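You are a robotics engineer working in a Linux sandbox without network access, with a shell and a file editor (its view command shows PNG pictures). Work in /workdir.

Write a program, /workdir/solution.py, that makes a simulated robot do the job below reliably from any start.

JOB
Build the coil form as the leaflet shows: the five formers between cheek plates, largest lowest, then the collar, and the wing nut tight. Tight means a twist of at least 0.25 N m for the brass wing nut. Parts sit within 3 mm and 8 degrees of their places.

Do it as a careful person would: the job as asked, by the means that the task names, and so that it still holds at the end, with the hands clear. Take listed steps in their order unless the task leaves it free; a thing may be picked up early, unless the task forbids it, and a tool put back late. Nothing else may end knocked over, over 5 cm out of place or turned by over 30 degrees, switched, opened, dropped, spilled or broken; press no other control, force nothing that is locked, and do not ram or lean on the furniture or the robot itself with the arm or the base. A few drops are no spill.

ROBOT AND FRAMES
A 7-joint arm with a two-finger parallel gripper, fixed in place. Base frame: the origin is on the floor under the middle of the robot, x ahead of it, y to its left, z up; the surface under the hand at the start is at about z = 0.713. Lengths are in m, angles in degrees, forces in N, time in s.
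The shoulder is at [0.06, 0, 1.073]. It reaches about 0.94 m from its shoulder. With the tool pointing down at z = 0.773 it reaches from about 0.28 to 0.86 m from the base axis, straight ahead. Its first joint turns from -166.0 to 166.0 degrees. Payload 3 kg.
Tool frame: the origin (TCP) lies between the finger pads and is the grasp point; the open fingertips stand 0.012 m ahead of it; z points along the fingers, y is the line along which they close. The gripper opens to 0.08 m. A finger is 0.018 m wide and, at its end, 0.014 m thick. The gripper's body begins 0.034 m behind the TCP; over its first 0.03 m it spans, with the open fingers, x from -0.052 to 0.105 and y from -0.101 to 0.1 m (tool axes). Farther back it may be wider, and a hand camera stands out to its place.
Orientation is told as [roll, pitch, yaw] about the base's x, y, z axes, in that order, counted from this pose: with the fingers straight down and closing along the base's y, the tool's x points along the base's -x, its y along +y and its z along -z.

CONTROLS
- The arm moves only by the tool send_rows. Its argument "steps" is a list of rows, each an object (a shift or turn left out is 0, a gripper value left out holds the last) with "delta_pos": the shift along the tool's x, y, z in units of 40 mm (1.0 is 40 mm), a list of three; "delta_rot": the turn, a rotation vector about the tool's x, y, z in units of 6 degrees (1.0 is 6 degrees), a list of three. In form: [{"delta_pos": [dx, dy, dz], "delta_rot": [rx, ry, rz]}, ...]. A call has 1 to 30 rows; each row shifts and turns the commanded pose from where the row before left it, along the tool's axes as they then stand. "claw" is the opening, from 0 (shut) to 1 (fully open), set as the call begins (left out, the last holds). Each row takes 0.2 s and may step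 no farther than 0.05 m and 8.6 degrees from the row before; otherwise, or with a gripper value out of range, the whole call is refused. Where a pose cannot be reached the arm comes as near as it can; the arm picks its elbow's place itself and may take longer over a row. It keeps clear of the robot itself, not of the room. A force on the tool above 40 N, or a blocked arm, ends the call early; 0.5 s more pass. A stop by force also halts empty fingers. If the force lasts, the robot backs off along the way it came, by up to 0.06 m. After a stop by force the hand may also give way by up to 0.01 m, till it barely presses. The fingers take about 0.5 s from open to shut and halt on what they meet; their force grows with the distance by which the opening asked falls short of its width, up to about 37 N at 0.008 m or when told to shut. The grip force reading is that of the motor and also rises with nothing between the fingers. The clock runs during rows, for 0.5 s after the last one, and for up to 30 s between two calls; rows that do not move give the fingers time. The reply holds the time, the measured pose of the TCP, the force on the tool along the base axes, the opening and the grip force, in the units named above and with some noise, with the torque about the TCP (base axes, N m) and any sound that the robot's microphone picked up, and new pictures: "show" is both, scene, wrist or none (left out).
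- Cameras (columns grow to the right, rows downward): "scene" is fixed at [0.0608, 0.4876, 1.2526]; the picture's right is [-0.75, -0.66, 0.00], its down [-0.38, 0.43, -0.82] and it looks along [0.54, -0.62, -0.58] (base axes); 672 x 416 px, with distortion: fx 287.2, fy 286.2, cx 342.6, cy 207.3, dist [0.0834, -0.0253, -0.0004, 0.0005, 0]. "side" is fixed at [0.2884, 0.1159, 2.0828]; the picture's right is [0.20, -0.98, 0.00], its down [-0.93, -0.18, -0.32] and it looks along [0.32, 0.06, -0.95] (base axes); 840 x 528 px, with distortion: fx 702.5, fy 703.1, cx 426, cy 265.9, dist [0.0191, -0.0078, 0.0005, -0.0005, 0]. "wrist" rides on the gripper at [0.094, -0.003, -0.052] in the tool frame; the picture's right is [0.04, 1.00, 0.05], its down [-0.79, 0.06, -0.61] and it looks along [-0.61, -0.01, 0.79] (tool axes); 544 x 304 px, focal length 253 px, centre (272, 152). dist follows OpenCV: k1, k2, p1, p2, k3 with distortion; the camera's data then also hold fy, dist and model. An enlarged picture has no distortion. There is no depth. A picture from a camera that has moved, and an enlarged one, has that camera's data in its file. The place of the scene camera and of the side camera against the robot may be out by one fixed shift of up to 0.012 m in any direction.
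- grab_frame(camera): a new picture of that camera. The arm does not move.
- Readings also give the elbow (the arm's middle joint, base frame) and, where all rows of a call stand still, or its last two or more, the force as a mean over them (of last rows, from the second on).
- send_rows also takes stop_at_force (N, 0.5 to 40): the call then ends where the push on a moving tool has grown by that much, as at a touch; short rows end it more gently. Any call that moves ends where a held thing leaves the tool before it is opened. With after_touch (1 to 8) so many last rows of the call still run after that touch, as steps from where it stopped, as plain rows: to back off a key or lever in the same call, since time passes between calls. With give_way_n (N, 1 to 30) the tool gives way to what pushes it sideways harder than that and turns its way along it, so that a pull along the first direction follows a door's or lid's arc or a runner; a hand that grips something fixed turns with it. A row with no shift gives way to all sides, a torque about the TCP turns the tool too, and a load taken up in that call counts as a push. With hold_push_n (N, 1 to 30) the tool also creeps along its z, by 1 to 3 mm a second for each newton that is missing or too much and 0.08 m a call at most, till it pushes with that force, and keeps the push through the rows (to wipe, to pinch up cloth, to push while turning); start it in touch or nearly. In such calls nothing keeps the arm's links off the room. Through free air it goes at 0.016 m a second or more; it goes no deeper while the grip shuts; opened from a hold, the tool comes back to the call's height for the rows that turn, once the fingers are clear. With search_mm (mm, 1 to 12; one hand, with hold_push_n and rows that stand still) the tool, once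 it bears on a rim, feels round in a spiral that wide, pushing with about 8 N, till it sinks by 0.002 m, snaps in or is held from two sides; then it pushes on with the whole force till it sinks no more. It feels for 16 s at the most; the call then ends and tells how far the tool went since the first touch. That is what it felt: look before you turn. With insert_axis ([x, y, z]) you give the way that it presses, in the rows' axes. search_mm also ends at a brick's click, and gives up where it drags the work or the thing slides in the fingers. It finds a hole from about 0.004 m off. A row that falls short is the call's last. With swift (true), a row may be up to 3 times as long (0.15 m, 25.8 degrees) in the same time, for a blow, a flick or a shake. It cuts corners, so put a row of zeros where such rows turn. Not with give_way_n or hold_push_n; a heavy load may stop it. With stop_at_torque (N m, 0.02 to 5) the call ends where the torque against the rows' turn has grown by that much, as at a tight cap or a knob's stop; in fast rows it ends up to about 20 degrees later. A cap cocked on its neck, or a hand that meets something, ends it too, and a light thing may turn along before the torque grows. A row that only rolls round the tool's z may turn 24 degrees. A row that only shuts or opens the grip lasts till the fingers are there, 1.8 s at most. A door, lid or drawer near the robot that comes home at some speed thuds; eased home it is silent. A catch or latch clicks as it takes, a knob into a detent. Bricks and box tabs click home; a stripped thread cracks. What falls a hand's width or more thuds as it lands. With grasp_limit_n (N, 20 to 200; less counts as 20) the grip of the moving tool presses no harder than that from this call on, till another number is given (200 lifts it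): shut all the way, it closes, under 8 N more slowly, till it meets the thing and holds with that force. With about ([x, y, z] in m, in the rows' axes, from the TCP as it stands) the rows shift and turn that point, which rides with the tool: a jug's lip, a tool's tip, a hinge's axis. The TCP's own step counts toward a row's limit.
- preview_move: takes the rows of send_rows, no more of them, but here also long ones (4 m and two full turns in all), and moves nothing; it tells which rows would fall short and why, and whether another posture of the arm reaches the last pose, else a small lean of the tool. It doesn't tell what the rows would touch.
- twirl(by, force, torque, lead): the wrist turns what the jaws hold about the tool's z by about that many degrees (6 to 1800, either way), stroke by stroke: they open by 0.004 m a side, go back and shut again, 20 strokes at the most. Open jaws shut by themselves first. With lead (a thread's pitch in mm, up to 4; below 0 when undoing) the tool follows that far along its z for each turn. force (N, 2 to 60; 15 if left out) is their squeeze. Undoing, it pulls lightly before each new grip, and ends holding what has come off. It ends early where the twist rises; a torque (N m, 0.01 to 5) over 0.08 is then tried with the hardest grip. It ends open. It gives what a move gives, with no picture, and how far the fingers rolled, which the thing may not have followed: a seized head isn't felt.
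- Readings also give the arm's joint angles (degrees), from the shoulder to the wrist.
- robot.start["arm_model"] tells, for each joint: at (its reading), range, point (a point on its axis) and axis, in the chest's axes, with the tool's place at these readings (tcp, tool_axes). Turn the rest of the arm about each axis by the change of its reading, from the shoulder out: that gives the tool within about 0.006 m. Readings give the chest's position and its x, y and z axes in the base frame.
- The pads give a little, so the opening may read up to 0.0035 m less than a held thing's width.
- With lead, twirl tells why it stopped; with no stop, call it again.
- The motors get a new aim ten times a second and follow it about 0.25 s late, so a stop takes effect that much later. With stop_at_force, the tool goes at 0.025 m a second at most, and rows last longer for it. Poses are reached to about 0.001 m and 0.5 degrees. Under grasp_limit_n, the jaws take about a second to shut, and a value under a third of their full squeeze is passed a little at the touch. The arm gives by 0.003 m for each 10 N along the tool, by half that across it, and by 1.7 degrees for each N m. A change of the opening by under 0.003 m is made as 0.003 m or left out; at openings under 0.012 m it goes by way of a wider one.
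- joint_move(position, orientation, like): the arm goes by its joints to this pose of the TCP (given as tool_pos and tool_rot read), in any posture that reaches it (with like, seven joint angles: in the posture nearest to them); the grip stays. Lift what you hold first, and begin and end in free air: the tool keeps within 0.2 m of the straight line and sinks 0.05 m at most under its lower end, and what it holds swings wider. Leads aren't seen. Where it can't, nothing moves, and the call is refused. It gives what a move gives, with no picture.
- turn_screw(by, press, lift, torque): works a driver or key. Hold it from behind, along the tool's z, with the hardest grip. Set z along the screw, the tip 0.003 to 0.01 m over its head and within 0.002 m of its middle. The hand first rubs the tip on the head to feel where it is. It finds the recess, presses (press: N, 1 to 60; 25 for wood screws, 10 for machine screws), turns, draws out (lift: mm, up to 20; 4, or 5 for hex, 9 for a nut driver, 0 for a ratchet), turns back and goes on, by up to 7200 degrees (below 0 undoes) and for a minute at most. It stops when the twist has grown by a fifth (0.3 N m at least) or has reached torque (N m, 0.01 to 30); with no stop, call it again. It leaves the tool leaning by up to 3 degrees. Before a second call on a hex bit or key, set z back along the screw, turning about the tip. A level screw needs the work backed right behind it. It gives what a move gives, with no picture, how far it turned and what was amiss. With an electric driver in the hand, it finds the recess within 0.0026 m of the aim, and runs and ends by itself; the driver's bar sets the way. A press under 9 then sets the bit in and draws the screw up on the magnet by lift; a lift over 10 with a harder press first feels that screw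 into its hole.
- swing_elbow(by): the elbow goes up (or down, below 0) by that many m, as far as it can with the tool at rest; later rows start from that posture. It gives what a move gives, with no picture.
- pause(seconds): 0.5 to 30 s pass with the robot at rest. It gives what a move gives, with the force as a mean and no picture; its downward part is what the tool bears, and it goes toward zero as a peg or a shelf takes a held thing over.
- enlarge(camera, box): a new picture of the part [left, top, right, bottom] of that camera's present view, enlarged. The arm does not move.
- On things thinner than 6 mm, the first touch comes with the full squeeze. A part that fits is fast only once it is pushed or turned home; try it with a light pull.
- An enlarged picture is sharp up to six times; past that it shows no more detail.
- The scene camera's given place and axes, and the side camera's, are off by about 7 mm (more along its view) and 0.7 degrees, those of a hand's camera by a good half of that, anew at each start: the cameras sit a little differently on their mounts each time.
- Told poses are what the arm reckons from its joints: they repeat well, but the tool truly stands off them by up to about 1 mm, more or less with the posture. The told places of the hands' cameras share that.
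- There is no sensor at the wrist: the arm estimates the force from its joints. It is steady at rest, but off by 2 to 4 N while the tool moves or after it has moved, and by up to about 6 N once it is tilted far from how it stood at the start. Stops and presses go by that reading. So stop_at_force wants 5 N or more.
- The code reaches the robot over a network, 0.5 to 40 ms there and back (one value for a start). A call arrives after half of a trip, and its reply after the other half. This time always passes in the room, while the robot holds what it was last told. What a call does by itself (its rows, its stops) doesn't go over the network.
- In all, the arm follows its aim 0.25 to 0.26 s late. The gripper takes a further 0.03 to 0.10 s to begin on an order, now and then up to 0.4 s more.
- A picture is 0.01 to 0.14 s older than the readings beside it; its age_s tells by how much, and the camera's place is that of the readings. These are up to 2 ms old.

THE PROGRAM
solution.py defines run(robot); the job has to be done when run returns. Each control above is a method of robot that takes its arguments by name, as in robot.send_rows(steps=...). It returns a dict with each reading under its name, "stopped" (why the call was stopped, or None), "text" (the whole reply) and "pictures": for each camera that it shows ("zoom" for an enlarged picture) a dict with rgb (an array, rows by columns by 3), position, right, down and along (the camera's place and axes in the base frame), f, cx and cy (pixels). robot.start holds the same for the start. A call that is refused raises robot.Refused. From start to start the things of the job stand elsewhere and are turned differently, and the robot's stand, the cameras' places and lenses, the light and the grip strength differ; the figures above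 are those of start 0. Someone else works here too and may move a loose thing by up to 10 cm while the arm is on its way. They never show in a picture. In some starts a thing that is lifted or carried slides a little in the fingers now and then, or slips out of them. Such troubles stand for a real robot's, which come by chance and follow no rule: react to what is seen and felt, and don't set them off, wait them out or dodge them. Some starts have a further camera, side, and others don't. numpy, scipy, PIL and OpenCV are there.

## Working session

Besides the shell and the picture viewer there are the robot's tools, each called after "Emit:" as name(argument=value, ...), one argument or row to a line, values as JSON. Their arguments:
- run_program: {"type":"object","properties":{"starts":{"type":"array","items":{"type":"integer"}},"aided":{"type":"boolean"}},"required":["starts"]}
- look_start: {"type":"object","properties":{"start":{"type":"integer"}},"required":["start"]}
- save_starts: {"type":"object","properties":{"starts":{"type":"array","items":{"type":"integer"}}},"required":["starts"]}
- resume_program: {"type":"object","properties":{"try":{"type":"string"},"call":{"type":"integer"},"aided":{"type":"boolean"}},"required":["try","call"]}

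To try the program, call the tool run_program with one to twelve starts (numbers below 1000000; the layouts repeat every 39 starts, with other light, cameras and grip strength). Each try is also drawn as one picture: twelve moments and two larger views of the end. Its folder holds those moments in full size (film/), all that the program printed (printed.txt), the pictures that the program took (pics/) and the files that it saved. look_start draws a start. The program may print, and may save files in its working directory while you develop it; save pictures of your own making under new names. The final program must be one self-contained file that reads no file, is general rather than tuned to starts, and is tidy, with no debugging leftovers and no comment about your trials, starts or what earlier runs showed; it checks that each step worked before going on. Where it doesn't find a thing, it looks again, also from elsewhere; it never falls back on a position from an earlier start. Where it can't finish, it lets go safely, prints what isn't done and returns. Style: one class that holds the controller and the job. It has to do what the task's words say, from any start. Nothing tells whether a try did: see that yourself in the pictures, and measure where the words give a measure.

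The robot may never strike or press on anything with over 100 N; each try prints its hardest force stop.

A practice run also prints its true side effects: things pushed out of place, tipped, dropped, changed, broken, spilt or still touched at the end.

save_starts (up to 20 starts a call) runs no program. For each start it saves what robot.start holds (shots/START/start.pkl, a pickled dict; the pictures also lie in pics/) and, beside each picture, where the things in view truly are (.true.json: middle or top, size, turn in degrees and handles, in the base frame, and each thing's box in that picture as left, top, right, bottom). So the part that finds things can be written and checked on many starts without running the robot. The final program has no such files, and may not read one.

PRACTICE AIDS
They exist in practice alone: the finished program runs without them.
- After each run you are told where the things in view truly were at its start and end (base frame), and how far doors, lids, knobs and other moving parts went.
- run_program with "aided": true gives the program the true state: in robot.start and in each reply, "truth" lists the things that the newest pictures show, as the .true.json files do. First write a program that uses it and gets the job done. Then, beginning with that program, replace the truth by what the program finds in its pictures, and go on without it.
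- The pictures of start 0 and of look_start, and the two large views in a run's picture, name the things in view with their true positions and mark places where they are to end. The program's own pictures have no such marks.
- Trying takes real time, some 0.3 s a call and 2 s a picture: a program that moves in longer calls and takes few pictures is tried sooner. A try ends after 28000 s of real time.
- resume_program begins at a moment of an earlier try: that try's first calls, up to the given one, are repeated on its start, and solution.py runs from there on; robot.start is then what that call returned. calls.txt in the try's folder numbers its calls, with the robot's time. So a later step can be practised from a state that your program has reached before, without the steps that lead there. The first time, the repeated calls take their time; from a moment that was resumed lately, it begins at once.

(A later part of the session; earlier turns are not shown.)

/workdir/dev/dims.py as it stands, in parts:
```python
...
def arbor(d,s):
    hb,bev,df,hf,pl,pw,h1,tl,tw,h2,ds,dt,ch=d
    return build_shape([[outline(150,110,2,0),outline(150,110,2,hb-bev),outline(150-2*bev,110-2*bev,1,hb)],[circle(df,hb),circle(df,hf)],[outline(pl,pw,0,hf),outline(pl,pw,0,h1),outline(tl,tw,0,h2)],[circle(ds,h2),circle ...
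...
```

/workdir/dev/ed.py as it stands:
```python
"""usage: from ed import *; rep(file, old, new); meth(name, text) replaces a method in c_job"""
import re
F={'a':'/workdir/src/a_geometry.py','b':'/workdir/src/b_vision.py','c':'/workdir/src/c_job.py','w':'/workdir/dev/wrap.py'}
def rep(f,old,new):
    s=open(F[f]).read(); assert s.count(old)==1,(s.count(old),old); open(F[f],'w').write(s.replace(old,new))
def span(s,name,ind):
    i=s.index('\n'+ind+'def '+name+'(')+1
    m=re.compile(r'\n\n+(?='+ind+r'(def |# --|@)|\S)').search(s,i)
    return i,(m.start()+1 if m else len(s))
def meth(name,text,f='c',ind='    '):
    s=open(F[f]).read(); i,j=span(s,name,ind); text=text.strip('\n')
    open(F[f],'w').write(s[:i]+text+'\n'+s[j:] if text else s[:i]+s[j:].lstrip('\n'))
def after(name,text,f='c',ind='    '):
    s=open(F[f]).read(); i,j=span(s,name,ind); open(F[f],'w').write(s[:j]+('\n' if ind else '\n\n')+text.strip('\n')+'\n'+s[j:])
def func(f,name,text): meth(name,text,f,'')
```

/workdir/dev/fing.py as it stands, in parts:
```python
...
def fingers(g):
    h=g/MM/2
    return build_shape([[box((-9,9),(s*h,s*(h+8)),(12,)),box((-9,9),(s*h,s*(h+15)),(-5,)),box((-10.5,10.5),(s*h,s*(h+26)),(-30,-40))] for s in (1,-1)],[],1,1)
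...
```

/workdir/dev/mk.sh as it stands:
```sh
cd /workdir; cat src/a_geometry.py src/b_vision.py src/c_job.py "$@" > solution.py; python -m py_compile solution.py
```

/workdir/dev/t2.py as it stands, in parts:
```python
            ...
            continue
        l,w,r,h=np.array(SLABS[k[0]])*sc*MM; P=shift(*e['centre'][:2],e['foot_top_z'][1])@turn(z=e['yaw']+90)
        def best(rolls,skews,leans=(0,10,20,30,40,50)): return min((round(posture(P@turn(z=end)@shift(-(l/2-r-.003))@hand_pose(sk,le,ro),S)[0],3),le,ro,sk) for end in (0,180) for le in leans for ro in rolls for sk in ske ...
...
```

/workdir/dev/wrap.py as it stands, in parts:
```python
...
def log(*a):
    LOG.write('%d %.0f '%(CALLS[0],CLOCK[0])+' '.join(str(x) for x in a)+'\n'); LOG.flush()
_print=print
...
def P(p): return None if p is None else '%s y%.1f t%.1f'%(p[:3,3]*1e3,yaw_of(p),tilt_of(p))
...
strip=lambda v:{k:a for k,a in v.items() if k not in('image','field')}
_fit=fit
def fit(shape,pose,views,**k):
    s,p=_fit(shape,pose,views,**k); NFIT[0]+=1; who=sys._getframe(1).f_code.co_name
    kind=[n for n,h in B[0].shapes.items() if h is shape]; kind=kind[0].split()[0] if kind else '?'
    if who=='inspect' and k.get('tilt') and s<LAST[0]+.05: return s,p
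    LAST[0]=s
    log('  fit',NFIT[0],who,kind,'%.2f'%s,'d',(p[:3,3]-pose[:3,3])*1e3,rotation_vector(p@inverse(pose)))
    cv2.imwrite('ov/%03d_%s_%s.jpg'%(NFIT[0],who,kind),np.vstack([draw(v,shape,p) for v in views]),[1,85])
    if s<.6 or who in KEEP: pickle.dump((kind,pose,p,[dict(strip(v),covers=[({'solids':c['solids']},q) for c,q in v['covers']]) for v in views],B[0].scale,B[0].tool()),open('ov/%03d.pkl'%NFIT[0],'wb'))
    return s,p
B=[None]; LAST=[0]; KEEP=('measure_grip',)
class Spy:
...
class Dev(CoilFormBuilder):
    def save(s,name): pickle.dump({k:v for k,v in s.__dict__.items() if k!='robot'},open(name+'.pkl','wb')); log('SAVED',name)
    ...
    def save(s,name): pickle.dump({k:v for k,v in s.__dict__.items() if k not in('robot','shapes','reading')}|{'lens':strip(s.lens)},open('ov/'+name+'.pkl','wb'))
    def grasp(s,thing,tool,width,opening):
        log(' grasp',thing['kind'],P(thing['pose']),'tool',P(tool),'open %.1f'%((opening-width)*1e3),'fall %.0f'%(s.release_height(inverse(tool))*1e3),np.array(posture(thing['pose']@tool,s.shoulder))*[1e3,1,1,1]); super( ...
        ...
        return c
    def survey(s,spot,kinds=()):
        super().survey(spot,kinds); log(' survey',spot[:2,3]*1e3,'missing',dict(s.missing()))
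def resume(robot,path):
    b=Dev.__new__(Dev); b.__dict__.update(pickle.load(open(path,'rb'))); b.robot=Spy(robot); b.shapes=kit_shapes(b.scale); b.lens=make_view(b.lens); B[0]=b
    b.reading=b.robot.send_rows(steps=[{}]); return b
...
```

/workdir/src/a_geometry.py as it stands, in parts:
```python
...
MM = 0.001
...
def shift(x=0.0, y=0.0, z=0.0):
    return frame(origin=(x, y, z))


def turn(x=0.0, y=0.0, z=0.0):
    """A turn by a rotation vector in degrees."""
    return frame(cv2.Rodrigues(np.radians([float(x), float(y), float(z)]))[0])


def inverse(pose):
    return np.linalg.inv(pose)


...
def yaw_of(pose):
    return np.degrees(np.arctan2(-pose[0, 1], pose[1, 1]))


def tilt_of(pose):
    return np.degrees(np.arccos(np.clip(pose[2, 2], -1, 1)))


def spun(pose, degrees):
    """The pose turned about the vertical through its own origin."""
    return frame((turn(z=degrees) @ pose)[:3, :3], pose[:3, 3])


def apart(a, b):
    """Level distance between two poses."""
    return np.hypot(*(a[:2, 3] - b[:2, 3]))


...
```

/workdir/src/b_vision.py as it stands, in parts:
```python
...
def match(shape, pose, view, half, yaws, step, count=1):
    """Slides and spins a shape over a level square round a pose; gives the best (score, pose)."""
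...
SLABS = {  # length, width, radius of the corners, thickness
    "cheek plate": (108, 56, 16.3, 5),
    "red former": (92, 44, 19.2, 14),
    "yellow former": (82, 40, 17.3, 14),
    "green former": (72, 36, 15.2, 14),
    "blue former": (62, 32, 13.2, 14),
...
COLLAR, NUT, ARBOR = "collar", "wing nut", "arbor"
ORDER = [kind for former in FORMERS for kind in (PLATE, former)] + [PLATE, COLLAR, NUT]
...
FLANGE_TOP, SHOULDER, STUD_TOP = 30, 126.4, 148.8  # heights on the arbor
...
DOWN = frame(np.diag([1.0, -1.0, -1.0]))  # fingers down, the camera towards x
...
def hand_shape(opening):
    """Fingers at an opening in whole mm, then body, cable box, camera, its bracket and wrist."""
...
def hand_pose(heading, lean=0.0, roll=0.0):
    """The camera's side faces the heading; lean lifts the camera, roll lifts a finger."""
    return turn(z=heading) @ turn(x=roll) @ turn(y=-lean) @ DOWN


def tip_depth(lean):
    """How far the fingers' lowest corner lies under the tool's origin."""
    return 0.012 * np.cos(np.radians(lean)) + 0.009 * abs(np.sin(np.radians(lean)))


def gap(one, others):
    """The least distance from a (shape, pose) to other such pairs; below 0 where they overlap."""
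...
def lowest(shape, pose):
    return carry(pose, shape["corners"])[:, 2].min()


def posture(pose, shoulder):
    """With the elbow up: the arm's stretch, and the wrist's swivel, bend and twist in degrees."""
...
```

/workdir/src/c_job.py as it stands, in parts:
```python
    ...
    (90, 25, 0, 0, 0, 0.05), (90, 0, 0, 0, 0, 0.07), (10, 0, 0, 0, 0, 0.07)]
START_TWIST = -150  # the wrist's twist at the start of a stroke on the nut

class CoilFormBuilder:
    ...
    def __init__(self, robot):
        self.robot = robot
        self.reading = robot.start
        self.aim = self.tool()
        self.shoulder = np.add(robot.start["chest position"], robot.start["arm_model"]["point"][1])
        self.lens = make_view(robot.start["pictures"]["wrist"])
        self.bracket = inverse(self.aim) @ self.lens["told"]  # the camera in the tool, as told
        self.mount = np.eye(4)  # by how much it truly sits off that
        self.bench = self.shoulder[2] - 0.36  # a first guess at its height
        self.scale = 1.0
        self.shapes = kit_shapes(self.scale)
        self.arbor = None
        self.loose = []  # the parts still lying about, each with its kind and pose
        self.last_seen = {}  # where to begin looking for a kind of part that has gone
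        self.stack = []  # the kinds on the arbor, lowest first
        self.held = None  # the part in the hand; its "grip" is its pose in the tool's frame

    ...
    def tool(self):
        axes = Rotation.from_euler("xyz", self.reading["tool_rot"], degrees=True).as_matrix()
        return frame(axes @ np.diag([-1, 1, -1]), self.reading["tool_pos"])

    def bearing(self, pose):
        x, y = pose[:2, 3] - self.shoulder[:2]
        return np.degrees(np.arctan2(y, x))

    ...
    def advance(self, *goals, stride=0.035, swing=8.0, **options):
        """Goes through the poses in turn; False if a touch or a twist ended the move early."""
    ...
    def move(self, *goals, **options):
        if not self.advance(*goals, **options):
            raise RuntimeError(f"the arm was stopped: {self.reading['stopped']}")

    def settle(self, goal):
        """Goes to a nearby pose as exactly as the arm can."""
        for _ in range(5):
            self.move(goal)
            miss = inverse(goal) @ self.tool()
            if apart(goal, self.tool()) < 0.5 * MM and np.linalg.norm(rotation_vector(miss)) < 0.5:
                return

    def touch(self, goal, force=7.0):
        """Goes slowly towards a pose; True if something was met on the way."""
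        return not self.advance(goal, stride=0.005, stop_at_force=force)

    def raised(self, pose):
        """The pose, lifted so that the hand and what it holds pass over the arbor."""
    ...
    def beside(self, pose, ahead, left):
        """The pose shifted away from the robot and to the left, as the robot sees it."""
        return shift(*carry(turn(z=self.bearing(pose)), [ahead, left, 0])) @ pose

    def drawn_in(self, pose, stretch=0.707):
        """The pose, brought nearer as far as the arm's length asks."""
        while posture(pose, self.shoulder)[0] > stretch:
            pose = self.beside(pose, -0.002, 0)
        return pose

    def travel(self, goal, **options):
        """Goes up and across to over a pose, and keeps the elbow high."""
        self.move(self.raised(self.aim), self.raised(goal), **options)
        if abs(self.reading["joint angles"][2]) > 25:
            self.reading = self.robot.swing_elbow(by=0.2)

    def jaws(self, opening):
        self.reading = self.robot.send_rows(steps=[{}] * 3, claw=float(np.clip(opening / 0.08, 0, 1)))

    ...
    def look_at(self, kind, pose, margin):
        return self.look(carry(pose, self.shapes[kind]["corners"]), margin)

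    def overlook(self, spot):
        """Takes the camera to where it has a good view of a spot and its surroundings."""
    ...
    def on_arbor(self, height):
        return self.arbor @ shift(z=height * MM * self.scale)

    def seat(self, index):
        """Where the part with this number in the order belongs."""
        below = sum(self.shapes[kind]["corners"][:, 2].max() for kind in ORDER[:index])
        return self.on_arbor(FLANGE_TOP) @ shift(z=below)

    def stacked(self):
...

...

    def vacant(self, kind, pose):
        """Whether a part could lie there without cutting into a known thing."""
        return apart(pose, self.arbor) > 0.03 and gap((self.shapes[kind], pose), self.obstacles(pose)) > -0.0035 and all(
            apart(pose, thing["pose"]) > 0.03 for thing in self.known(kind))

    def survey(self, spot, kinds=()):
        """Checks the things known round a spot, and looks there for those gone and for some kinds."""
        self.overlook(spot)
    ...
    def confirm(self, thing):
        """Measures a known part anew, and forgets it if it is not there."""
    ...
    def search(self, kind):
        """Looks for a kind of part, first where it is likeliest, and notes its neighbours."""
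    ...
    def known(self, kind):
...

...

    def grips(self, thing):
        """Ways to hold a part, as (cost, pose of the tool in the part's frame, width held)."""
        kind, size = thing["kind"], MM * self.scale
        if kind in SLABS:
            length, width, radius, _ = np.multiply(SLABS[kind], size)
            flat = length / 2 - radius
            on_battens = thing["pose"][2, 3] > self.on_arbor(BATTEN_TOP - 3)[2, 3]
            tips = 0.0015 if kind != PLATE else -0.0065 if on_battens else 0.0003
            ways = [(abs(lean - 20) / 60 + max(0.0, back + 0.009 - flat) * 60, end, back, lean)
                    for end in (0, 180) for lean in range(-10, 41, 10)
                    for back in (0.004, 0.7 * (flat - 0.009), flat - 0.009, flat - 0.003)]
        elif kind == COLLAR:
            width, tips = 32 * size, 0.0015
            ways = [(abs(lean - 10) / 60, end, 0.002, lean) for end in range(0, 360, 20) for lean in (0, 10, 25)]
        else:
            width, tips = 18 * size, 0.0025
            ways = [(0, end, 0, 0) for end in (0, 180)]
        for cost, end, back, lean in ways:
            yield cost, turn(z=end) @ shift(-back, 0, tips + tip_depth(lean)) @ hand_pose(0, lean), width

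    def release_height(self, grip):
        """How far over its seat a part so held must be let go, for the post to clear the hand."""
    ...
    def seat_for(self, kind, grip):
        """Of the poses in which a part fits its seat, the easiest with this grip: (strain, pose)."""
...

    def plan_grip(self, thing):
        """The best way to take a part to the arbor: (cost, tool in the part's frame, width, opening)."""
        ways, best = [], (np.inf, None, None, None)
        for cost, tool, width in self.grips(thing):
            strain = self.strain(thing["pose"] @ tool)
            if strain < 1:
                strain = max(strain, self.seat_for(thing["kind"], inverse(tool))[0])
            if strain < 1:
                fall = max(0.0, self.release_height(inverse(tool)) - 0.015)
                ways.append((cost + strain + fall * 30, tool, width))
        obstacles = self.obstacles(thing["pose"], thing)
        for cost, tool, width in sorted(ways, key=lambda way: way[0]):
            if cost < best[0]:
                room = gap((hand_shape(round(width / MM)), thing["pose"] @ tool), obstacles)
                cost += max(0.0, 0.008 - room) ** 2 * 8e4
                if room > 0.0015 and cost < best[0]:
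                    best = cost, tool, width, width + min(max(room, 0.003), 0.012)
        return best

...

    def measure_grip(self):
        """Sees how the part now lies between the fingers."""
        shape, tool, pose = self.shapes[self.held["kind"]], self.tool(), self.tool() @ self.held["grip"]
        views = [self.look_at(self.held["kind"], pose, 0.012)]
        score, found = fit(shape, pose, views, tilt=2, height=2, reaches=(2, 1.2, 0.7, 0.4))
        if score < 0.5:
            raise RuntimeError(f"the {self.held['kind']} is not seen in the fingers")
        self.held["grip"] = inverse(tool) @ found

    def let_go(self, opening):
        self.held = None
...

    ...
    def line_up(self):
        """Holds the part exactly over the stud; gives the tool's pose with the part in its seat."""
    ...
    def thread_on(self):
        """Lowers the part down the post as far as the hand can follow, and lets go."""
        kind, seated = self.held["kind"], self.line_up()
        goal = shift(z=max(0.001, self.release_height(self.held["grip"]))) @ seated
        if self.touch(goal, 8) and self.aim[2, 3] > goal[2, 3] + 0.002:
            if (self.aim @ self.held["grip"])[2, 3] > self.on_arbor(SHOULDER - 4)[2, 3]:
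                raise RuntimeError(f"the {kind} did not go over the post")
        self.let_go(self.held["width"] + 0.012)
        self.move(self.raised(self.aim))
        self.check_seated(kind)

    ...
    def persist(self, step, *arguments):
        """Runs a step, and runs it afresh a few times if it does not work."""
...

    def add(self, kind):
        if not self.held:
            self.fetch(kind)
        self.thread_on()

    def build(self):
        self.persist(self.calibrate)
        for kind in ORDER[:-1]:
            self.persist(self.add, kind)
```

```bash
cd /workdir && cat runs/011*/log.txt | sed "s/'brass wing nut'/N/; s/'former arbor'/A/; s/'foot_top_z'//g" | cut -c1-260
```

```text
2 612   call send_rows {'hold_push_n': 8, 'stop_at_torque': 0.4} [397.5 508.8 878.6] F [-2.0, 0.9, 8.7] Tz 0.08 w 0.0172 q7 20.1 
3 612 [(A, [0.397, 0.508, 0.794], -88.0, 0, {: [0.719, 0.868]}), (N, [0.397, 0.508, 0.877], 34.0, 0, {: [0.866, 0.888]})]
6 620   call send_rows {'claw': 0.0} [396.3 508.1 874.6] F [-1.0, -1.4, 1.1] Tz 0.14 w 0.0172 q7 -146.9 
7 625   call send_rows {'hold_push_n': 8, 'stop_at_torque': 0.4} [397.2 508.8 873.5] F [0.3, -0.6, 7.0] Tz 0.11 w 0.0172 q7 20.5 
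8 625 [(A, [0.397, 0.508, 0.794], -88.0, 0, {: [0.719, 0.868]}), (N, [0.397, 0.508, 0.877], -144.0, 0, {: [0.866, 0.888]})]
11 634   call send_rows {'claw': 0.0} [396.3 508.  870.2] F [-1.9, -1.7, 3.6] Tz -0.01 w 0.0307 q7 -144.2 
12 640   call send_rows {'hold_push_n': 8, 'stop_at_torque': 0.4} [396.9 509.  869.4] F [-1.3, 0.0, 8.9] Tz 0.04 w 0.0307 q7 22.2 
13 640 [(A, [0.397, 0.508, 0.794], -88.0, 0, {: [0.719, 0.868]}), (N, [0.397, 0.508, 0.876], 86.0, 0, {: [0.865, 0.887]})]
16 648   call send_rows {'claw': 0.0} [395.7 508.1 864.8] F [-1.8, -1.1, -0.2] Tz 0.03 w 0.0307 q7 -141.4 
17 653   call send_rows {'hold_push_n': 8, 'stop_at_torque': 0.4} [397.  508.9 863.2] F [-2.2, -1.3, 7.7] Tz 0.13 w 0.0307 q7 23.9 
18 653 [(A, [0.397, 0.508, 0.794], -88.0, 0, {: [0.719, 0.868]}), (N, [0.397, 0.508, 0.876], 86.0, 0, {: [0.865, 0.887]})]
21 661   call send_rows {'claw': 0.0} [395.5 508.2 858.6] F [-2.0, 0.2, 1.6] Tz -1.03 w 0.0651 q7 -137.7 
22 663   call send_rows {'hold_push_n': 8, 'stop_at_torque': 0.4} [395.8 508.  856.2] F [-1.3, -0.5, 0.4] Tz 0.01 w 0.0552 q7 -112.8 stopped in row 5: the torque grew by the amount asked; the commanded pose is now the measured one
23 663 [(A, [0.396, 0.508, 0.794], -83.0, 0, {: [0.719, 0.868]}), (N, [0.396, 0.508, 0.876], 91.0, 0, {: [0.865, 0.887]})]
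23 663 time_s: 662.8
tool_pos: [0.3958, 0.508, 0.8562]
tool_rot: [0.2, -0.1, -176.7]
wrist_force: [-1.3, -0.5, 0.4]
ft_torque: [0.24, -0.26, 0.01]
grip_width: 0.0552
finger_force: 33.0
joint angles: [30.4, 31.0, 27.0, 113.4, -21.2, 40.6, -112.8]
elbow: [0.2359, 0.1469, 1.306]
joints allow a turn about the tool's z of: [280.0, -120.0]
chest position: [0.0001, -0.0002, 1.073]
chest axes: [[1.0, 0.0, 0.0], [0.0, 1.0, 0.0], [0.0, 0.0, 1.0]]
stopped in row 5: the torque grew by the amount asked; the commanded pose is now the measured one
24 664   call pause {'seconds': 1} [395.8 508.  856.2] F [-1.3, -1.1, 0.8] Tz -0.02 w 0.0552 q7 -112.5 
24 664 [0.2, -0.1, -177.1] [0.28, -0.16, -0.02]
25 666   call send_rows {'hold_push_n': 20} [395.8 508.  856. ] F [-4.1, -7.5, 19.2] Tz 1.19 w 0.0552 q7 -111.4 
25 666 [0.2, 0.1, -178.0] [0.06, 0.0, 1.19]
26 666 [(A, [0.396, 0.508, 0.794], -83.0, 0, {: [0.719, 0.868]}), (N, [0.396, 0.508, 0.876], 91.0, 0, {: [0.865, 0.887]})]
27 667   call send_rows {'hold_push_n': 20} [396.5 508.  855.4] F [-3.1, -7.9, 18.7] Tz 1.32 w 0.0563 q7 -109.1 
27 667 [0.1, 0.1, 179.3] [0.22, 0.02, 1.32]
28 667 [(A, [0.396, 0.508, 0.794], -83.0, 0, {: [0.719, 0.868]}), (N, [0.396, 0.508, 0.876], 91.0, 0, {: [0.865, 0.887]})]
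29 668   call send_rows {'hold_push_n': 20} [397.9 508.4 855.5] F [-1.2, -5.2, 18.7] Tz 1.54 w 0.0573 q7 -106.6 
29 668 [-0.1, 0.3, 176.6] [-0.05, -0.28, 1.54]
30 668 [(A, [0.396, 0.508, 0.794], -83.0, 0, {: [0.719, 0.868]}), (N, [0.396, 0.508, 0.876], 91.0, 0, {: [0.865, 0.887]})]
31 669   call send_rows {'hold_push_n': 20} [398.8 508.5 855.4] F [-1.0, -6.2, 18.4] Tz 1.75 w 0.0586 q7 -104.5 
31 669 [-0.2, 0.1, 174.0] [-0.01, -0.35, 1.75]
32 669 [(A, [0.396, 0.508, 0.794], -83.0, 0, {: [0.719, 0.868]}), (N, [0.396, 0.508, 0.876], 91.0, 0, {: [0.865, 0.887]})]
33 670   call send_rows {'hold_push_n': 20} [399.3 508.6 855.4] F [1.9, -6.5, 20.4] Tz 1.97 w 0.0598 q7 -101.6 
33 670 [0.0, 0.6, 171.4] [0.15, -0.28, 1.97]
34 670 [(A, [0.396, 0.508, 0.794], -83.0, 0, {: [0.719, 0.868]}), (N, [0.396, 0.508, 0.876], 91.0, 0, {: [0.865, 0.887]})]
35 671   call send_rows {'hold_push_n': 20} [399.1 508.5 855.4] F [1.9, -6.2, 19.2] Tz 2.1 w 0.0611 q7 -99.3 
35 671 [-0.1, 0.6, 168.8] [0.1, -0.12, 2.1]
36 671 [(A, [0.396, 0.508, 0.794], -83.0, 0, {: [0.719, 0.868]}), (N, [0.396, 0.508, 0.876], 91.0, 0, {: [0.865, 0.887]})]
37 673   call send_rows {'hold_push_n': 20} [398.7 508.6 855.4] F [1.5, -5.6, 18.7] Tz 1.93 w 0.0626 q7 -96.4 
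37 673 [-0.2, 0.5, 165.5] [0.09, -0.13, 1.93]
38 673 [(A, [0.396, 0.508, 0.794], -84.0, 0, {: [0.719, 0.868]}), (N, [0.396, 0.508, 0.876], 90.0, 0, {: [0.865, 0.887]})]
39 674   call send_rows {'hold_push_n': 20} [398.1 509.  855.5] F [-0.1, -6.3, 18.6] Tz 1.88 w 0.0628 q7 -93.6 
39 674 [-0.2, 0.2, 162.3] [0.0, -0.14, 1.88]
40 674 [(A, [0.395, 0.509, 0.794], -87.0, 0, {: [0.719, 0.868]}), (N, [0.395, 0.509, 0.876], 87.0, 0, {: [0.865, 0.887]})]
41 675   call send_rows {'hold_push_n': 20} [397.6 509.5 855.4] F [-2.4, -6.4, 18.8] Tz 1.87 w 0.063 q7 -91.4 
41 675 [-0.2, 0.1, 159.7] [0.32, -0.24, 1.87]
42 675 [(A, [0.394, 0.509, 0.794], -89.0, 0, {: [0.719, 0.868]}), (N, [0.394, 0.509, 0.876], 84.0, 0, {: [0.865, 0.887]})]
43 676   call send_rows {'hold_push_n': 20} [397.4 509.9 855.2] F [-3.2, -4.3, 19.0] Tz 1.89 w 0.0632 q7 -88.2 
43 676 [-0.2, 0.2, 156.4] [-0.07, -0.2, 1.89]
44 676 [(A, [0.394, 0.51, 0.794], -92.0, 0, {: [0.719, 0.868]}), (N, [0.394, 0.51, 0.876], 82.0, 0, {: [0.865, 0.887]})]
45 677   call send_rows {'hold_push_n': 20} [397.2 510.3 855.2] F [-2.7, -3.2, 19.4] Tz 1.86 w 0.0634 q7 -85.4 
45 677 [-0.2, 0.3, 153.5] [0.26, -0.17, 1.86]
46 677 [(A, [0.394, 0.511, 0.794], -95.0, 0, {: [0.719, 0.868]}), (N, [0.394, 0.511, 0.876], 79.0, 0, {: [0.865, 0.887]})]
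47 678   call send_rows {'hold_push_n': 20} [397.2 510.3 855.2] F [-2.7, -4.0, 20.0] Tz 1.94 w 0.0636 q7 -83.0 
47 678 [-0.3, -0.1, 150.5] [0.14, -0.2, 1.94]
48 678 [(A, [0.394, 0.511, 0.794], -98.0, 0, {: [0.719, 0.868]}), (N, [0.394, 0.511, 0.876], 76.0, 0, {: [0.865, 0.887]})]
```

```bash
cd /workdir && cat > dev/x1.py <<'E'
def run(robot):
    b=resume(robot,'/workdir/runs/010_start1/ov/touch.pkl'); r=b.robot
    try:
        def shot(n):
            v=b.look_at(NUT,b.seat(12),.012); cv2.imwrite('ov/n%02d.jpg'%n,v['rgb'][...,::-1]); log([(e['centre'],e['yaw'],e['tilt'],{k:e[k] for k in e if k not in('name','centre','yaw','tilt','size','foot_top_z')}) for e in r.truth if 'nut' in e['name'] or 'arbor' in e['name']]); return v
        b.held=None; y0=yaw_of(b.tool())+180
        top=shift(*b.arbor[:2,3],b.tool()[2,3]+.002)@turn(z=y0)@DOWN; first=b.aim; nut=shift(*b.arbor[:2,3],.867)@turn(z=y0)
        for n in range(16):
            press=.002 if n==0 else 0
            s=first if n==0 else top
            ok=b.advance(shift(z=-press)@s,shift(z=-press-.0006)@spun(s,-180),swing=9,stop_at_torque=0.35)
            if not ok: break
            if n==0:
                b.move(shift(z=.0015)@spun(s,-180)); log('pull',P(b.tool()),b.reading['wrist_force'])
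            b.jaws(0.06); top=shift(z=-.0006)@top
            b.move(top); v=shot(n); v['covers'].append((b.shapes[ARBOR],b.arbor)); sc,nut=fit(b.shapes[NUT],nut,[v],tilt=.01,height=1); log(P(nut))
            top=spun(top,(yaw_of(nut)-yaw_of(top)+90)%180-90); b.move(top); b.jaws(0)
        x=r.pause(seconds=1); log(x['tool_rot'],x['ft_torque']); shot(19)
        for n in range(12):
            x=b.reading=r.send_rows(steps=[{'delta_rot':[0,0,.7]}]+[{}]*2); log(x['tool_rot'],x['ft_torque'],x['grip_width']); shot(20+n)
    except Exception: log(traceback.format_exc()); _print('CRASH')
E
sh dev/mk.sh dev/wrap.py dev/x1.py
```

```text
(no output)
```

Emit:
resume_program(
  try="010_start1",
  call=491,
  aided=true,
)

```text
start 1: the program ran to its end; ended at 792 s after 95 calls; force stops 0; side effects: form nut is still touched; picture: runs/012_start1/film.png
truly, at the start (base frame, m): former arbor middle [0.397, 0.508, 0.794], turned -88.0 degrees; brown cheek plate middle [0.067, 0.677, 0.741], turned 157.0 degrees; red coil former middle [0.709, 0.398, 0.736], turned 158.0 degrees; brown cheek plate middle [0.148, 0.648, 0.741], turned 176.0 degrees; yellow coil former middle [0.617, 0.358, 0.736], turned -58.0 degrees; brown cheek plate middle [0.223, 0.617, 0.741], turned -9.0 degrees; green coil former middle [0.624, 0.459, 0.736], turned 163.0 degrees; brown cheek plate middle [0.128, 0.809, 0.741], turned 156.0 degrees; blue coil former middle [0.632, 0.292, 0.736], turned -56.0 degrees; brown cheek plate middle [0.205, 0.781, 0.741], turned -43.0 degrees; white coil former middle [0.535, 0.364, 0.736], turned -74.0 degrees; brown cheek plate middle [0.278, 0.747, 0.741], turned 149.0 degrees; clamp collar middle [0.478, 0.305, 0.734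], turned -113.0 degrees; brass wing nut middle [0.568, 0.276, 0.74], turned 102.0 degrees; former board middle [0.614, 0.365, 0.724], turned -40.0 degrees
truly, at the end (base frame, m): former arbor middle [0.396, 0.509, 0.794], turned -102.0 degrees; brown cheek plate middle [0.396, 0.509, 0.809], turned 79.0 degrees; brown cheek plate middle [0.396, 0.509, 0.79], turned -102.0 degrees; brown cheek plate middle [0.396, 0.509, 0.752], turned -102.0 degrees; brown cheek plate middle [0.396, 0.509, 0.846], turned -102.0 degrees; brown cheek plate middle [0.396, 0.508, 0.827], turned 78.0 degrees; brown cheek plate middle [0.396, 0.509, 0.771], turned -101.0 degrees; clamp collar middle [0.396, 0.508, 0.854], turned -95.0 degrees; brass wing nut middle [0.396, 0.509, 0.871], turned -102.0 degrees; former board middle [0.614, 0.365, 0.724], turned -40.0 degrees; cheek board middle [0.173, 0.712, 0.729], turned -22.0 degrees; coil form leaflet middle [0.693, 0.732, 0.851], turned -40.0 degrees
```

```bash
cd /workdir && cat runs/012*/log.txt | grep -v "claw" | cut -c1-200
```

```text
2 613   call send_rows {'stop_at_torque': 0.35} [397.9 509.  878.8] F [0.4, 4.9, 1.2] Tz 0.03 w 0.0172 q7 16.9 
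3 614 pull [397.8 508.7 878.9] y32.4 t178.2 [4.5, 8.0, -5.2]
6 621 [([0.397, 0.508, 0.794], -88.0, 0, {}), ([0.397, 0.508, 0.877], 34.0, 0, {})]
6 621   fit 1 run wing 0.74 d [ 0.1 -0.  -0. ] [-0.   0.   0.9]
6 621 [396.8 508.4 867. ] y33.2 t0.0
9 629   call send_rows {'stop_at_torque': 0.35} [398.  509.1 880.2] F [2.6, 4.8, 1.7] Tz 0.09 w 0.017 q7 17.3 
12 636 [([0.397, 0.508, 0.794], -88.0, 0, {}), ([0.397, 0.508, 0.877], -145.0, 0, {})]
12 636   fit 2 run wing 0.74 d [-0.2 -0.3 -0.3] [-0.  -0.   1.7]
12 636 [396.6 508.1 866.6] y34.9 t0.0
15 644   call send_rows {'stop_at_torque': 0.35} [397.3 508.8 879.5] F [-0.5, 1.4, -0.1] Tz -0.03 w 0.017 q7 16.6 
18 651 [([0.397, 0.508, 0.794], -88.0, 0, {}), ([0.397, 0.508, 0.876], 36.0, 0, {})]
18 651   fit 3 run wing 0.75 d [ 0.1 -0.  -0.7] [ 0.  -0.   0.5]
18 651 [396.8 508.1 865.9] y35.4 t0.0
21 659   call send_rows {'stop_at_torque': 0.35} [397.1 508.8 880.1] F [1.0, -0.5, 0.8] Tz -0.01 w 0.017 q7 15.5 
24 665 [([0.397, 0.508, 0.794], -88.0, 0, {}), ([0.397, 0.508, 0.875], -144.0, 0, {})]
24 665   fit 4 run wing 0.77 d [-0.5 -0.3 -0.8] [ 0.  -0.  -0.4]
24 665 [396.3 507.8 865. ] y35.0 t0.0
27 673   call send_rows {'stop_at_torque': 0.35} [397.1 508.7 879.6] F [-2.1, -1.5, 1.9] Tz -0.04 w 0.017 q7 16.1 
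30 680 [([0.397, 0.508, 0.794], -88.0, 0, {}), ([0.397, 0.508, 0.875], 35.0, 0, {})]
30 680   fit 5 run wing 0.79 d [ 0.  -0.  -0.7] [ 0.  -0.  -0.1]
30 680 [396.3 507.8 864.3] y35.0 t0.0
33 688   call send_rows {'stop_at_torque': 0.35} [397.1 508.7 878.2] F [-2.2, -0.8, 1.8] Tz 0.14 w 0.017 q7 15.3 
36 696 [([0.397, 0.508, 0.794], -88.0, 0, {}), ([0.397, 0.508, 0.874], -145.0, 0, {})]
36 696   fit 6 run wing 0.78 d [ 0.1 -0.3 -0.6] [ 0. -0.  0.]
36 696 [396.4 507.5 863.7] y35.0 t0.0
39 704   call send_rows {'stop_at_torque': 0.35} [396.4 508.4 877.9] F [-1.0, -0.5, 2.6] Tz 0.0 w 0.017 q7 15.8 
42 710 [([0.397, 0.508, 0.794], -88.0, 0, {}), ([0.397, 0.508, 0.874], 36.0, 0, {})]
42 710   fit 7 run wing 0.78 d [-0.1  0.4 -0.4] [ 0.  -0.   0.5]
42 710 [396.3 507.9 863.3] y35.5 t0.0
45 718   call send_rows {'stop_at_torque': 0.35} [396.6 508.6 877.4] F [-0.9, 0.3, 1.4] Tz 0.0 w 0.017 q7 14.9 
48 725 [([0.397, 0.508, 0.794], -88.0, 0, {}), ([0.397, 0.508, 0.873], -144.0, 0, {})]
48 725   fit 8 run wing 0.78 d [ 0.1 -0.  -0.8] [ 0.  -0.   0.2]
48 725 [396.4 507.9 862.5] y35.7 t0.0
51 733   call send_rows {'stop_at_torque': 0.35} [397.1 508.9 877.2] F [-1.8, -1.2, 1.4] Tz 0.02 w 0.017 q7 14.7 
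54 739 [([0.397, 0.508, 0.794], -88.0, 0, {}), ([0.397, 0.508, 0.872], 36.0, 0, {})]
54 739   fit 9 run wing 0.80 d [-0.  -0.1 -0.6] [ 0.  -0.   0.4]
54 739 [396.3 507.7 861.9] y36.1 t0.0
57 748   call send_rows {'stop_at_torque': 0.35} [396.5 508.5 876.2] F [-1.1, -0.7, 2.5] Tz -0.1 w 0.017 q7 14.8 
60 756 [([0.397, 0.508, 0.794], -88.0, 0, {}), ([0.397, 0.508, 0.872], -144.0, 0, {})]
60 756   fit 10 run wing 0.76 d [ 0.1 -0.1 -0.6] [ 0.  -0.  -0.2]
60 756 [396.4 507.6 861.3] y35.9 t0.0
63 763   call send_rows {'stop_at_torque': 0.35} [396.4 508.3 876.3] F [-4.0, -2.3, 2.4] Tz 0.14 w 0.017 q7 14.8 
66 770 [([0.397, 0.508, 0.794], -88.0, 0, {}), ([0.397, 0.508, 0.871], 36.0, 0, {})]
66 770   fit 11 run wing 0.80 d [ 0.2  0.3 -0.4] [ 0.  -0.  -0.3]
66 770 [396.7 507.9 860.9] y35.5 t0.0
69 777   call send_rows {'stop_at_torque': 0.35} [396.8 508.4 875.3] F [-2.3, -2.1, 1.7] Tz -0.13 w 0.017 q7 -32.1 stopped in row 18: the torque grew by the amount asked; the commanded pose is now the
70 778   call pause {'seconds': 1} [396.8 508.4 875.3] F [-2.4, -2.9, 1.9] Tz 0.02 w 0.017 q7 -32.3 
70 778 [0.0, 0.0, 87.0] [0.39, -0.24, 0.02]
71 778 [([0.397, 0.508, 0.794], -88.0, 0, {}), ([0.397, 0.508, 0.871], -59.0, 0, {})]
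72 780 [0.0, 0.0, 83.7] [0.34, -0.32, 0.57] 0.0172
73 780 [([0.397, 0.508, 0.794], -88.0, 0, {}), ([0.397, 0.508, 0.871], -60.0, 0, {})]
74 781 [0.0, 0.0, 79.6] [0.4, -0.28, 0.7] 0.0172
75 781 [([0.397, 0.508, 0.794], -88.0, 0, {}), ([0.397, 0.508, 0.871], -64.0, 0, {})]
76 782 [0.0, 0.0, 75.6] [0.15, -0.23, 0.89] 0.0172
77 782 [([0.397, 0.508, 0.794], -88.0, 0, {}), ([0.397, 0.508, 0.871], -67.0, 0, {})]
78 783 [0.0, 0.0, 71.6] [0.58, -0.01, 0.69] 0.0174
79 783 [([0.397, 0.508, 0.794], -88.0, 0, {}), ([0.397, 0.508, 0.871], -71.0, 0, {})]
80 784 [0.0, 0.0, 67.5] [0.27, -0.17, 0.84] 0.0174
81 784 [([0.397, 0.508, 0.794], -88.0, 0, {}), ([0.397, 0.508, 0.871], -75.0, 0, {})]
82 785 [0.0, 0.0, 63.6] [0.01, -0.24, 0.9] 0.0176
83 785 [([0.397, 0.508, 0.794], -88.0, 0, {}), ([0.397, 0.508, 0.871], -79.0, 0, {})]
84 786 [0.0, 0.0, 59.4] [0.5, 0.06, 1.07] 0.0176
85 786 [([0.397, 0.508, 0.794], -88.0, 0, {}), ([0.397, 0.508, 0.871], -82.0, 0, {})]
86 788 [0.0, 0.0, 55.1] [-0.03, -0.35, 1.12] 0.0178
87 788 [([0.396, 0.508, 0.794], -90.0, 0, {}), ([0.396, 0.508, 0.871], -86.0, 0, {})]
88 789 [-0.1, 0.1, 51.0] [-0.03, -0.2, 0.88] 0.0178
89 789 [([0.396, 0.508, 0.794], -93.0, 0, {}), ([0.396, 0.508, 0.871], -91.0, 0, {})]
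90 790 [-0.1, 0.1, 46.8] [-0.05, -0.18, 1.24] 0.0178
91 790 [([0.396, 0.509, 0.794], -96.0, 0, {}), ([0.396, 0.509, 0.871], -95.0, 0, {})]
92 791 [-0.1, 0.2, 42.7] [0.42, -0.15, 1.21] 0.0183
93 791 [([0.396, 0.509, 0.794], -99.0, 0, {}), ([0.396, 0.509, 0.871], -98.0, 0, {})]
94 792 [-0.1, 0.2, 38.4] [0.57, -0.09, 1.18] 0.0187
95 792 [([0.396, 0.509, 0.794], -102.0, 0, {}), ([0.396, 0.509, 0.871], -102.0, 0, {})]
```

```bash
cd /workdir/dev && python - <<'E'
from ed import *
after('fit','''
def locate(shape, pose, view, half, yaws):
    """Finds a part near a pose, at that height and tilt unless others fit clearly better."""
    score, pose = match(shape, pose, view, half, yaws, 0.0007)[0]
    if score < 0.15:
        return 0.0, pose
    score, pose = fit(shape, pose, [view], tilt=0.03, height=0.03)
    for tilt in (0.03, 15):
        freer = fit(shape, pose, [view], tilt, reaches=(5, 3, 1.5, 0.8, 0.5))
        if freer[0] > score + 0.04:
            score, pose = freer
    return score, pose
''','b','')
rep('c','''START_TWIST = -150  # the wrist's twist at the start of a stroke on the nut''','''START_TWIST = -115  # the wrist's twist at the start of a stroke on the nut
LEAD = 1.25 * MM  # how far the nut goes down in one turn
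TIGHT = 0.5  # N m; well over what is asked, since the torque reads roughly''')
meth('inspect','''
    def inspect(self, kind, pose, half=0.012, spin=12):
        """Takes a close look at a part expected near a pose; gives its exact pose or None."""
        view = self.look_at(kind, pose, half)
        view["covers"] += [(self.shapes[ARBOR], self.arbor)] + self.stacked()
        yaws = [0] if kind == COLLAR else range(-spin, spin + 1, 3)
        score, pose = locate(self.shapes[kind], pose, view, half, yaws)
        return pose if score > 0.55 else None
''')
meth('vacant','''
    def vacant(self, kind, pose):
        """Whether a part could lie there without floating or cutting into a known thing."""
        return (-0.008 < pose[2, 3] - self.arbor[2, 3] < 0.06 and apart(pose, self.arbor) > 0.03
                and all(apart(pose, thing["pose"]) > 0.03 for thing in self.known(kind))
                and gap((self.shapes[kind], pose), self.obstacles(pose)) > -0.0035)
''')
meth('measure_grip','''
    def measure_grip(self):
        """Sees how the part now lies between the fingers."""
        pose = self.inspect(self.held["kind"], self.tool() @ self.held["grip"], 0.008, 0)
        if pose is None:
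            raise RuntimeError(f"the {self.held['kind']} is not seen in the fingers")
        self.held["grip"] = inverse(self.tool()) @ pose
''')
meth('fetch','''
    def choose(self, kind):
        """Finds the handiest part of a kind, and checks on it and its neighbours from above."""
        self.search(kind)
        thing = min(self.known(kind), key=lambda thing: self.plan_grip(thing)[0])
        self.survey(thing["pose"])
        if not any(thing is other for other in self.loose):
            raise RuntimeError(f"the {kind} is not where it was")
        return thing

    def fetch(self, kind):
        """Picks up a part of a kind, ready to go on the arbor."""
        thing = self.choose(kind)
        if kind == NUT and tilt_of(thing["pose"]) > 45:
            self.stand_up(thing)
            thing = self.choose(kind)
        elif kind in SLABS and self.plan_grip(thing)[0] == np.inf:
            self.draw_near(thing)
            thing = self.choose(kind)
        cost, *way = self.plan_grip(thing)
        if cost == np.inf:
            raise RuntimeError(f"the {kind} cannot be gripped as it lies")
        self.grasp(thing, *way)

    def plan_drag(self, thing):
        """How to slide a part to where it can be gripped: (cost, tool in its frame, its new pose)."""
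        kind, pose = thing["kind"], thing["pose"]
        best, obstacles = (np.inf, None, None), self.obstacles(pose, thing)
        # A plate must stay on its battens.
        spins, pulls = ((0, 15, 30), (0, 7)) if kind == PLATE else ((0, 20, 40), (0, 12, 25, 40))
        for spin, pull in itertools.product({way * spin for spin in spins for way in (1, -1)}, pulls):
            goal = spun(self.beside(pose, -pull * MM, 0), spin)
            tools = [hand_pose(self.bearing(pose) - yaw_of(pose) + heading, lean) @ shift(0.009, 0, -0.012)
                     for heading in range(-45, 46, 15) for lean in (20, 30, 40)]
            tools = [shift(z=self.shapes[kind]["corners"][:, 2].max()) @ tool for tool in tools]
            tool = min(tools, key=lambda tool: self.strain(pose @ tool, goal @ tool))
            strain = self.strain(pose @ tool, goal @ tool)
            crowding = max(0.0, 0.003 - gap((self.shapes[kind], goal), obstacles))
            cost = strain + abs(spin) / 60 + pull / 60 + crowding * 400
            if strain < 1 and cost < best[0]:
                cost += self.plan_grip(thing, goal)[0]
                best = min(best, (cost, tool, goal), key=lambda plan: plan[0])
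        return best

    def draw_near(self, thing):
        """Slides and turns a part that is out of the fingers' reach, with their tips on its top."""
        cost, tool, goal = self.plan_drag(thing)
        if cost == np.inf:
            raise RuntimeError(f"the {thing['kind']} is out of reach")
        start = thing["pose"] @ tool
        self.travel(self.drawn_in(self.raised(start)), claw=0.25)
        if self.touch(shift(z=0.008) @ start, 12) or not self.touch(shift(z=-0.006) @ start):
            raise RuntimeError(f"the top of the {thing['kind']} is not where it was seen")
        press = shift(z=self.aim[2, 3] - start[2, 3] - 0.002)
        self.move(press @ start, press @ goal @ tool, shift(z=0.01) @ goal @ tool, stride=0.004, swing=3)
        thing["pose"] = goal

    def stand_up(self, nut):
        """Takes a nut that lies on its side by the tips of its wings and tips it onto its foot."""
        size = MM * self.scale
        wings = nut["pose"] @ shift(z=15 * size)
        wings = shift(*wings[:3, 3]) @ turn(z=np.degrees(np.arctan2(wings[1, 2], wings[0, 2])))
        plans = []
        for end, lean in [(0, -12), (180, 50)]:
            tool = wings @ shift(z=tip_depth(lean) - 7.5 * size) @ hand_pose(end, lean)
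            tool = inverse(nut["pose"]) @ tool
            for heading in range(0, 360, 30):
                tipped = shift(*wings[:3, 3]) @ turn(z=heading) @ turn(y=-62) @ inverse(wings) @ nut["pose"]
                tipped = shift(z=wings[2, 3] - 9 * size - lowest(self.shapes[NUT], tipped)) @ tipped
                poses = [nut["pose"] @ tool, tipped @ tool]
                plans.append((sum(self.strain(pose) ** 2 for pose in poses) + lean / 500, tool, tipped))
        _, tool, tipped = min(plans, key=lambda plan: plan[0])
        self.grasp(nut, tool, 45 * size, 45 * size + 0.014)
        self.put_down(tipped)
        foot = shift(*tipped[:2, 3], wings[2, 3] - 9 * size)
        self.loose.append({"kind": NUT, "pose": foot @ turn(z=yaw_of(tipped))})

    def put_down(self, pose):
        """Sets the held part down at a pose and lets go."""
        tool = pose @ inverse(self.held["grip"])
        self.travel(self.drawn_in(self.raised(tool)))
        if not self.touch(shift(z=0.02) @ tool, 10):
            self.touch(shift(z=-0.002) @ tool, 6)
        self.last_seen[self.held["kind"]] = pose
        self.let_go(self.held["opening"])
        self.move(shift(z=0.03) @ self.aim)
''')
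meth('plan_grip','''
    def plan_grip(self, thing, pose=None):
        """The best way to take a part to the arbor: (cost, tool in the part's frame, width, opening)."""
        kind, pose = thing["kind"], thing["pose"] if pose is None else pose
        ways, best = [], (np.inf, None, None, None)
        for cost, tool, width in self.grips(kind, pose) if tilt_of(pose) < 45 else []:
            strain = self.strain(pose @ tool)
            if strain < 1:
                strain = max(strain, self.seat_for(kind, inverse(tool))[0])
            if strain < 1:
                fall = max(0.0, self.release_height(inverse(tool)) - 0.015)
                ways.append((cost + strain + fall * 30, tool, width))
        obstacles = self.obstacles(pose, thing)
        for cost, tool, width in sorted(ways, key=lambda way: way[0]):
            if cost < best[0]:
                room = gap((hand_shape(round(width / MM)), pose @ tool), obstacles)
                cost += max(0.0, 0.008 - room) ** 2 * 8e4
                if room > 0.0015 and cost < best[0]:
                    best = cost, tool, width, width + min(max(room, 0.003), 0.012)
        return best
''')
rep('c','''    def grips(self, thing):''','''    def grips(self, kind, pose):''')
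rep('c','''        kind, size = thing["kind"], MM * self.scale
        if kind in SLABS''','''        size = MM * self.scale
        if kind in SLABS''')
rep('c','on_battens = thing["pose"][2, 3]','on_battens = pose[2, 3]')
after('check_seated','''
    # ------------------------------------------------------------ the wing nut

    def screwed(self, tool, degrees):
        """A pose carried round the stud and down its thread."""
        return self.arbor @ shift(z=-LEAD * degrees / 360) @ turn(z=-degrees) @ inverse(self.arbor) @ tool

    def start_nut(self):
        """Sets the nut on the stud and turns it till a light pull shows that the thread holds it."""
        if not self.touch(self.line_up(), 6):
            raise RuntimeError("the wing nut missed the stud")
        start = self.aim
        for _ in range(3):
            self.move(*[self.screwed(shift(z=-0.002) @ start, angle) for angle in range(0, 201, 50)])
            before = self.tool()
            self.move(shift(z=0.0025) @ before)
            if self.tool()[2, 3] < before[2, 3] + 0.0015:
                self.let_go(0.06)
                self.stack.append(NUT)
                return
            self.move(*[self.screwed(shift(z=0.001) @ start, angle) for angle in (100, 0)])
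        raise RuntimeError("the wing nut did not take the thread")

    def regrip_nut(self):
        """Winds the open hand back, sees how the nut stands and grips its hub; gives its pose."""
        hub = shift(z=0.003 + tip_depth(0)) @ DOWN
        nut = self.on_arbor(STUD_TOP - 4) if self.nut is None else self.nut
        ready = self.seat_for(NUT, inverse(hub))[1]
        ready = shift(z=nut[2, 3] - ready[2, 3]) @ ready
        if apart(self.aim, nut) > 0.005:
            self.travel(ready @ hub, claw=0.75)
        self.move(shift(z=max(0.0, nut[2, 3] + 0.045 - self.aim[2, 3])) @ self.aim, shift(z=0.03) @ ready @ hub)
        self.stack.pop()
        seen = self.inspect(NUT, ready, 0.006, 90)
        self.stack.append(NUT)
        if seen is None:
            raise RuntimeError("the wing nut is not seen on the stud")
        eye = (self.tool() @ self.bracket @ self.mount)
        rise = (seen[2, 3] - eye[2, 3]) * apart(eye, nut) / apart(eye, seen) + eye[2, 3] - nut[2, 3]
        ready = shift(z=rise) @ spun(ready, yaw_of(inverse(ready) @ seen))
        nut = min((ready, spun(ready, 180)), key=lambda pose: abs(posture(pose @ hub, self.shoulder)[3] + 90))
        self.settle(shift(z=0.012) @ nut @ hub)
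        if self.touch(nut @ hub):
            self.move(shift(z=0.0015) @ self.aim)
        self.jaws(0)
        if abs(self.reading["grip_width"] - 0.017 * self.scale) > 0.003:
            self.jaws(0.06)
            raise RuntimeError("the fingers did not close on the wing nut's hub")
        self.nut = nut

    def tighten(self):
        """Runs the nut down stroke by stroke, till it sits on the collar and resists firmly."""
        for _ in range(40):
            self.regrip_nut()
            stroke = 70 - posture(self.aim, self.shoulder)[3]
            near = self.nut[2, 3] < self.seat(len(ORDER) - 1)[2, 3] + 0.003
            twists = []
            if not self.advance(self.screwed(self.aim, stroke), swing=6 if near else 12, stop_at_torque=0.35):
                while len(twists) < 12 and sum(twists[-3:]) < 3 * TIGHT:
                    self.move(self.screwed(self.aim, 2))
                    twists.append(self.reading["ft_torque"][2])
            self.jaws(0.06)
            if sum(twists[-3:]) >= 3 * TIGHT:
                if not near:
                    raise RuntimeError("the wing nut jams before it is down")
                return
        raise RuntimeError("the wing nut does not get tight")

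    # ------------------------------------------------------------ the job
''')
rep('c','''        self.held = None  # the part''','''        self.nut = None  # the nut's pose, once it is on the stud
        self.held = None  # the part''')
meth('add','''
    def add(self, kind):
        if not self.held:
            self.fetch(kind)
        if kind == NUT:
            self.start_nut()
        else:
            self.thread_on()
''')
meth('build','''
    def build(self):
        self.persist(self.calibrate)
        for kind in ORDER:
            self.persist(self.add, kind)
        self.persist(self.tighten)
        self.overlook(self.arbor)
''')
rep('w','''_fit=fit
def fit(shape,pose,views,**k):
    s,p=_fit(shape,pose,views,**k); NFIT[0]+=1; who=sys._getframe(1).f_code.co_name
''','''_fit=fit; _locate=locate
def fit(shape,pose,views,*a,**k):
    s,p=_fit(shape,pose,views,*a,**k); who=sys._getframe(1).f_code.co_name
    return (s,p) if who=='locate' or (who=='spot_arbor' and s>.6) else note(shape,pose,views,s,p,who)
def locate(shape,pose,view,*a):
    s,p=_locate(shape,pose,view,*a); return note(shape,pose,[view],s,p,sys._getframe(2).f_code.co_name)
def note(shape,pose,views,s,p,who):
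    NFIT[0]+=1
''')
rep('w','''    if who=='inspect' and k.get('tilt') and s<LAST[0]+.05: return s,p
''','')
rep('w','''    def survey(s,''','''    def plan_drag(s,thing):
        c,t,g=super().plan_drag(thing); log(' drag',c,P(thing['pose']),'to',P(g),'tool',P(t)); return c,t,g
    def survey(s,''')
E
cd .. && cat > dev/x2.py <<'E'
def run(robot):
    b=B[0]=Dev(Spy(robot)); r=b.robot
    def T(n): log([(e['centre'],e['yaw'],e['tilt']) for e in r.truth if n in e['name']])
    try:
        b.persist(b.calibrate)
        for k in [PLATE,NUT]+FORMERS: b.search(k)
        b.save('surveyed')
        for t in list(b.loose):
            if t['kind'] in SLABS and b.plan_grip(t)[0]==np.inf:
                b.survey(t['pose']); T('board'); b.draw_near(t); b.survey(t['pose']); T('board'); b.confirm(t); log(P(t['pose']),b.plan_grip(t)[0])
        n=b.choose(NUT); log(P(n['pose']))
        if tilt_of(n['pose'])>45: b.stand_up(n); log(P(b.choose(NUT)['pose'])); T('nut')
    except Exception: log(traceback.format_exc()); _print('CRASH')
E
sh dev/mk.sh dev/wrap.py dev/x2.py
```

```text
(no output)
```

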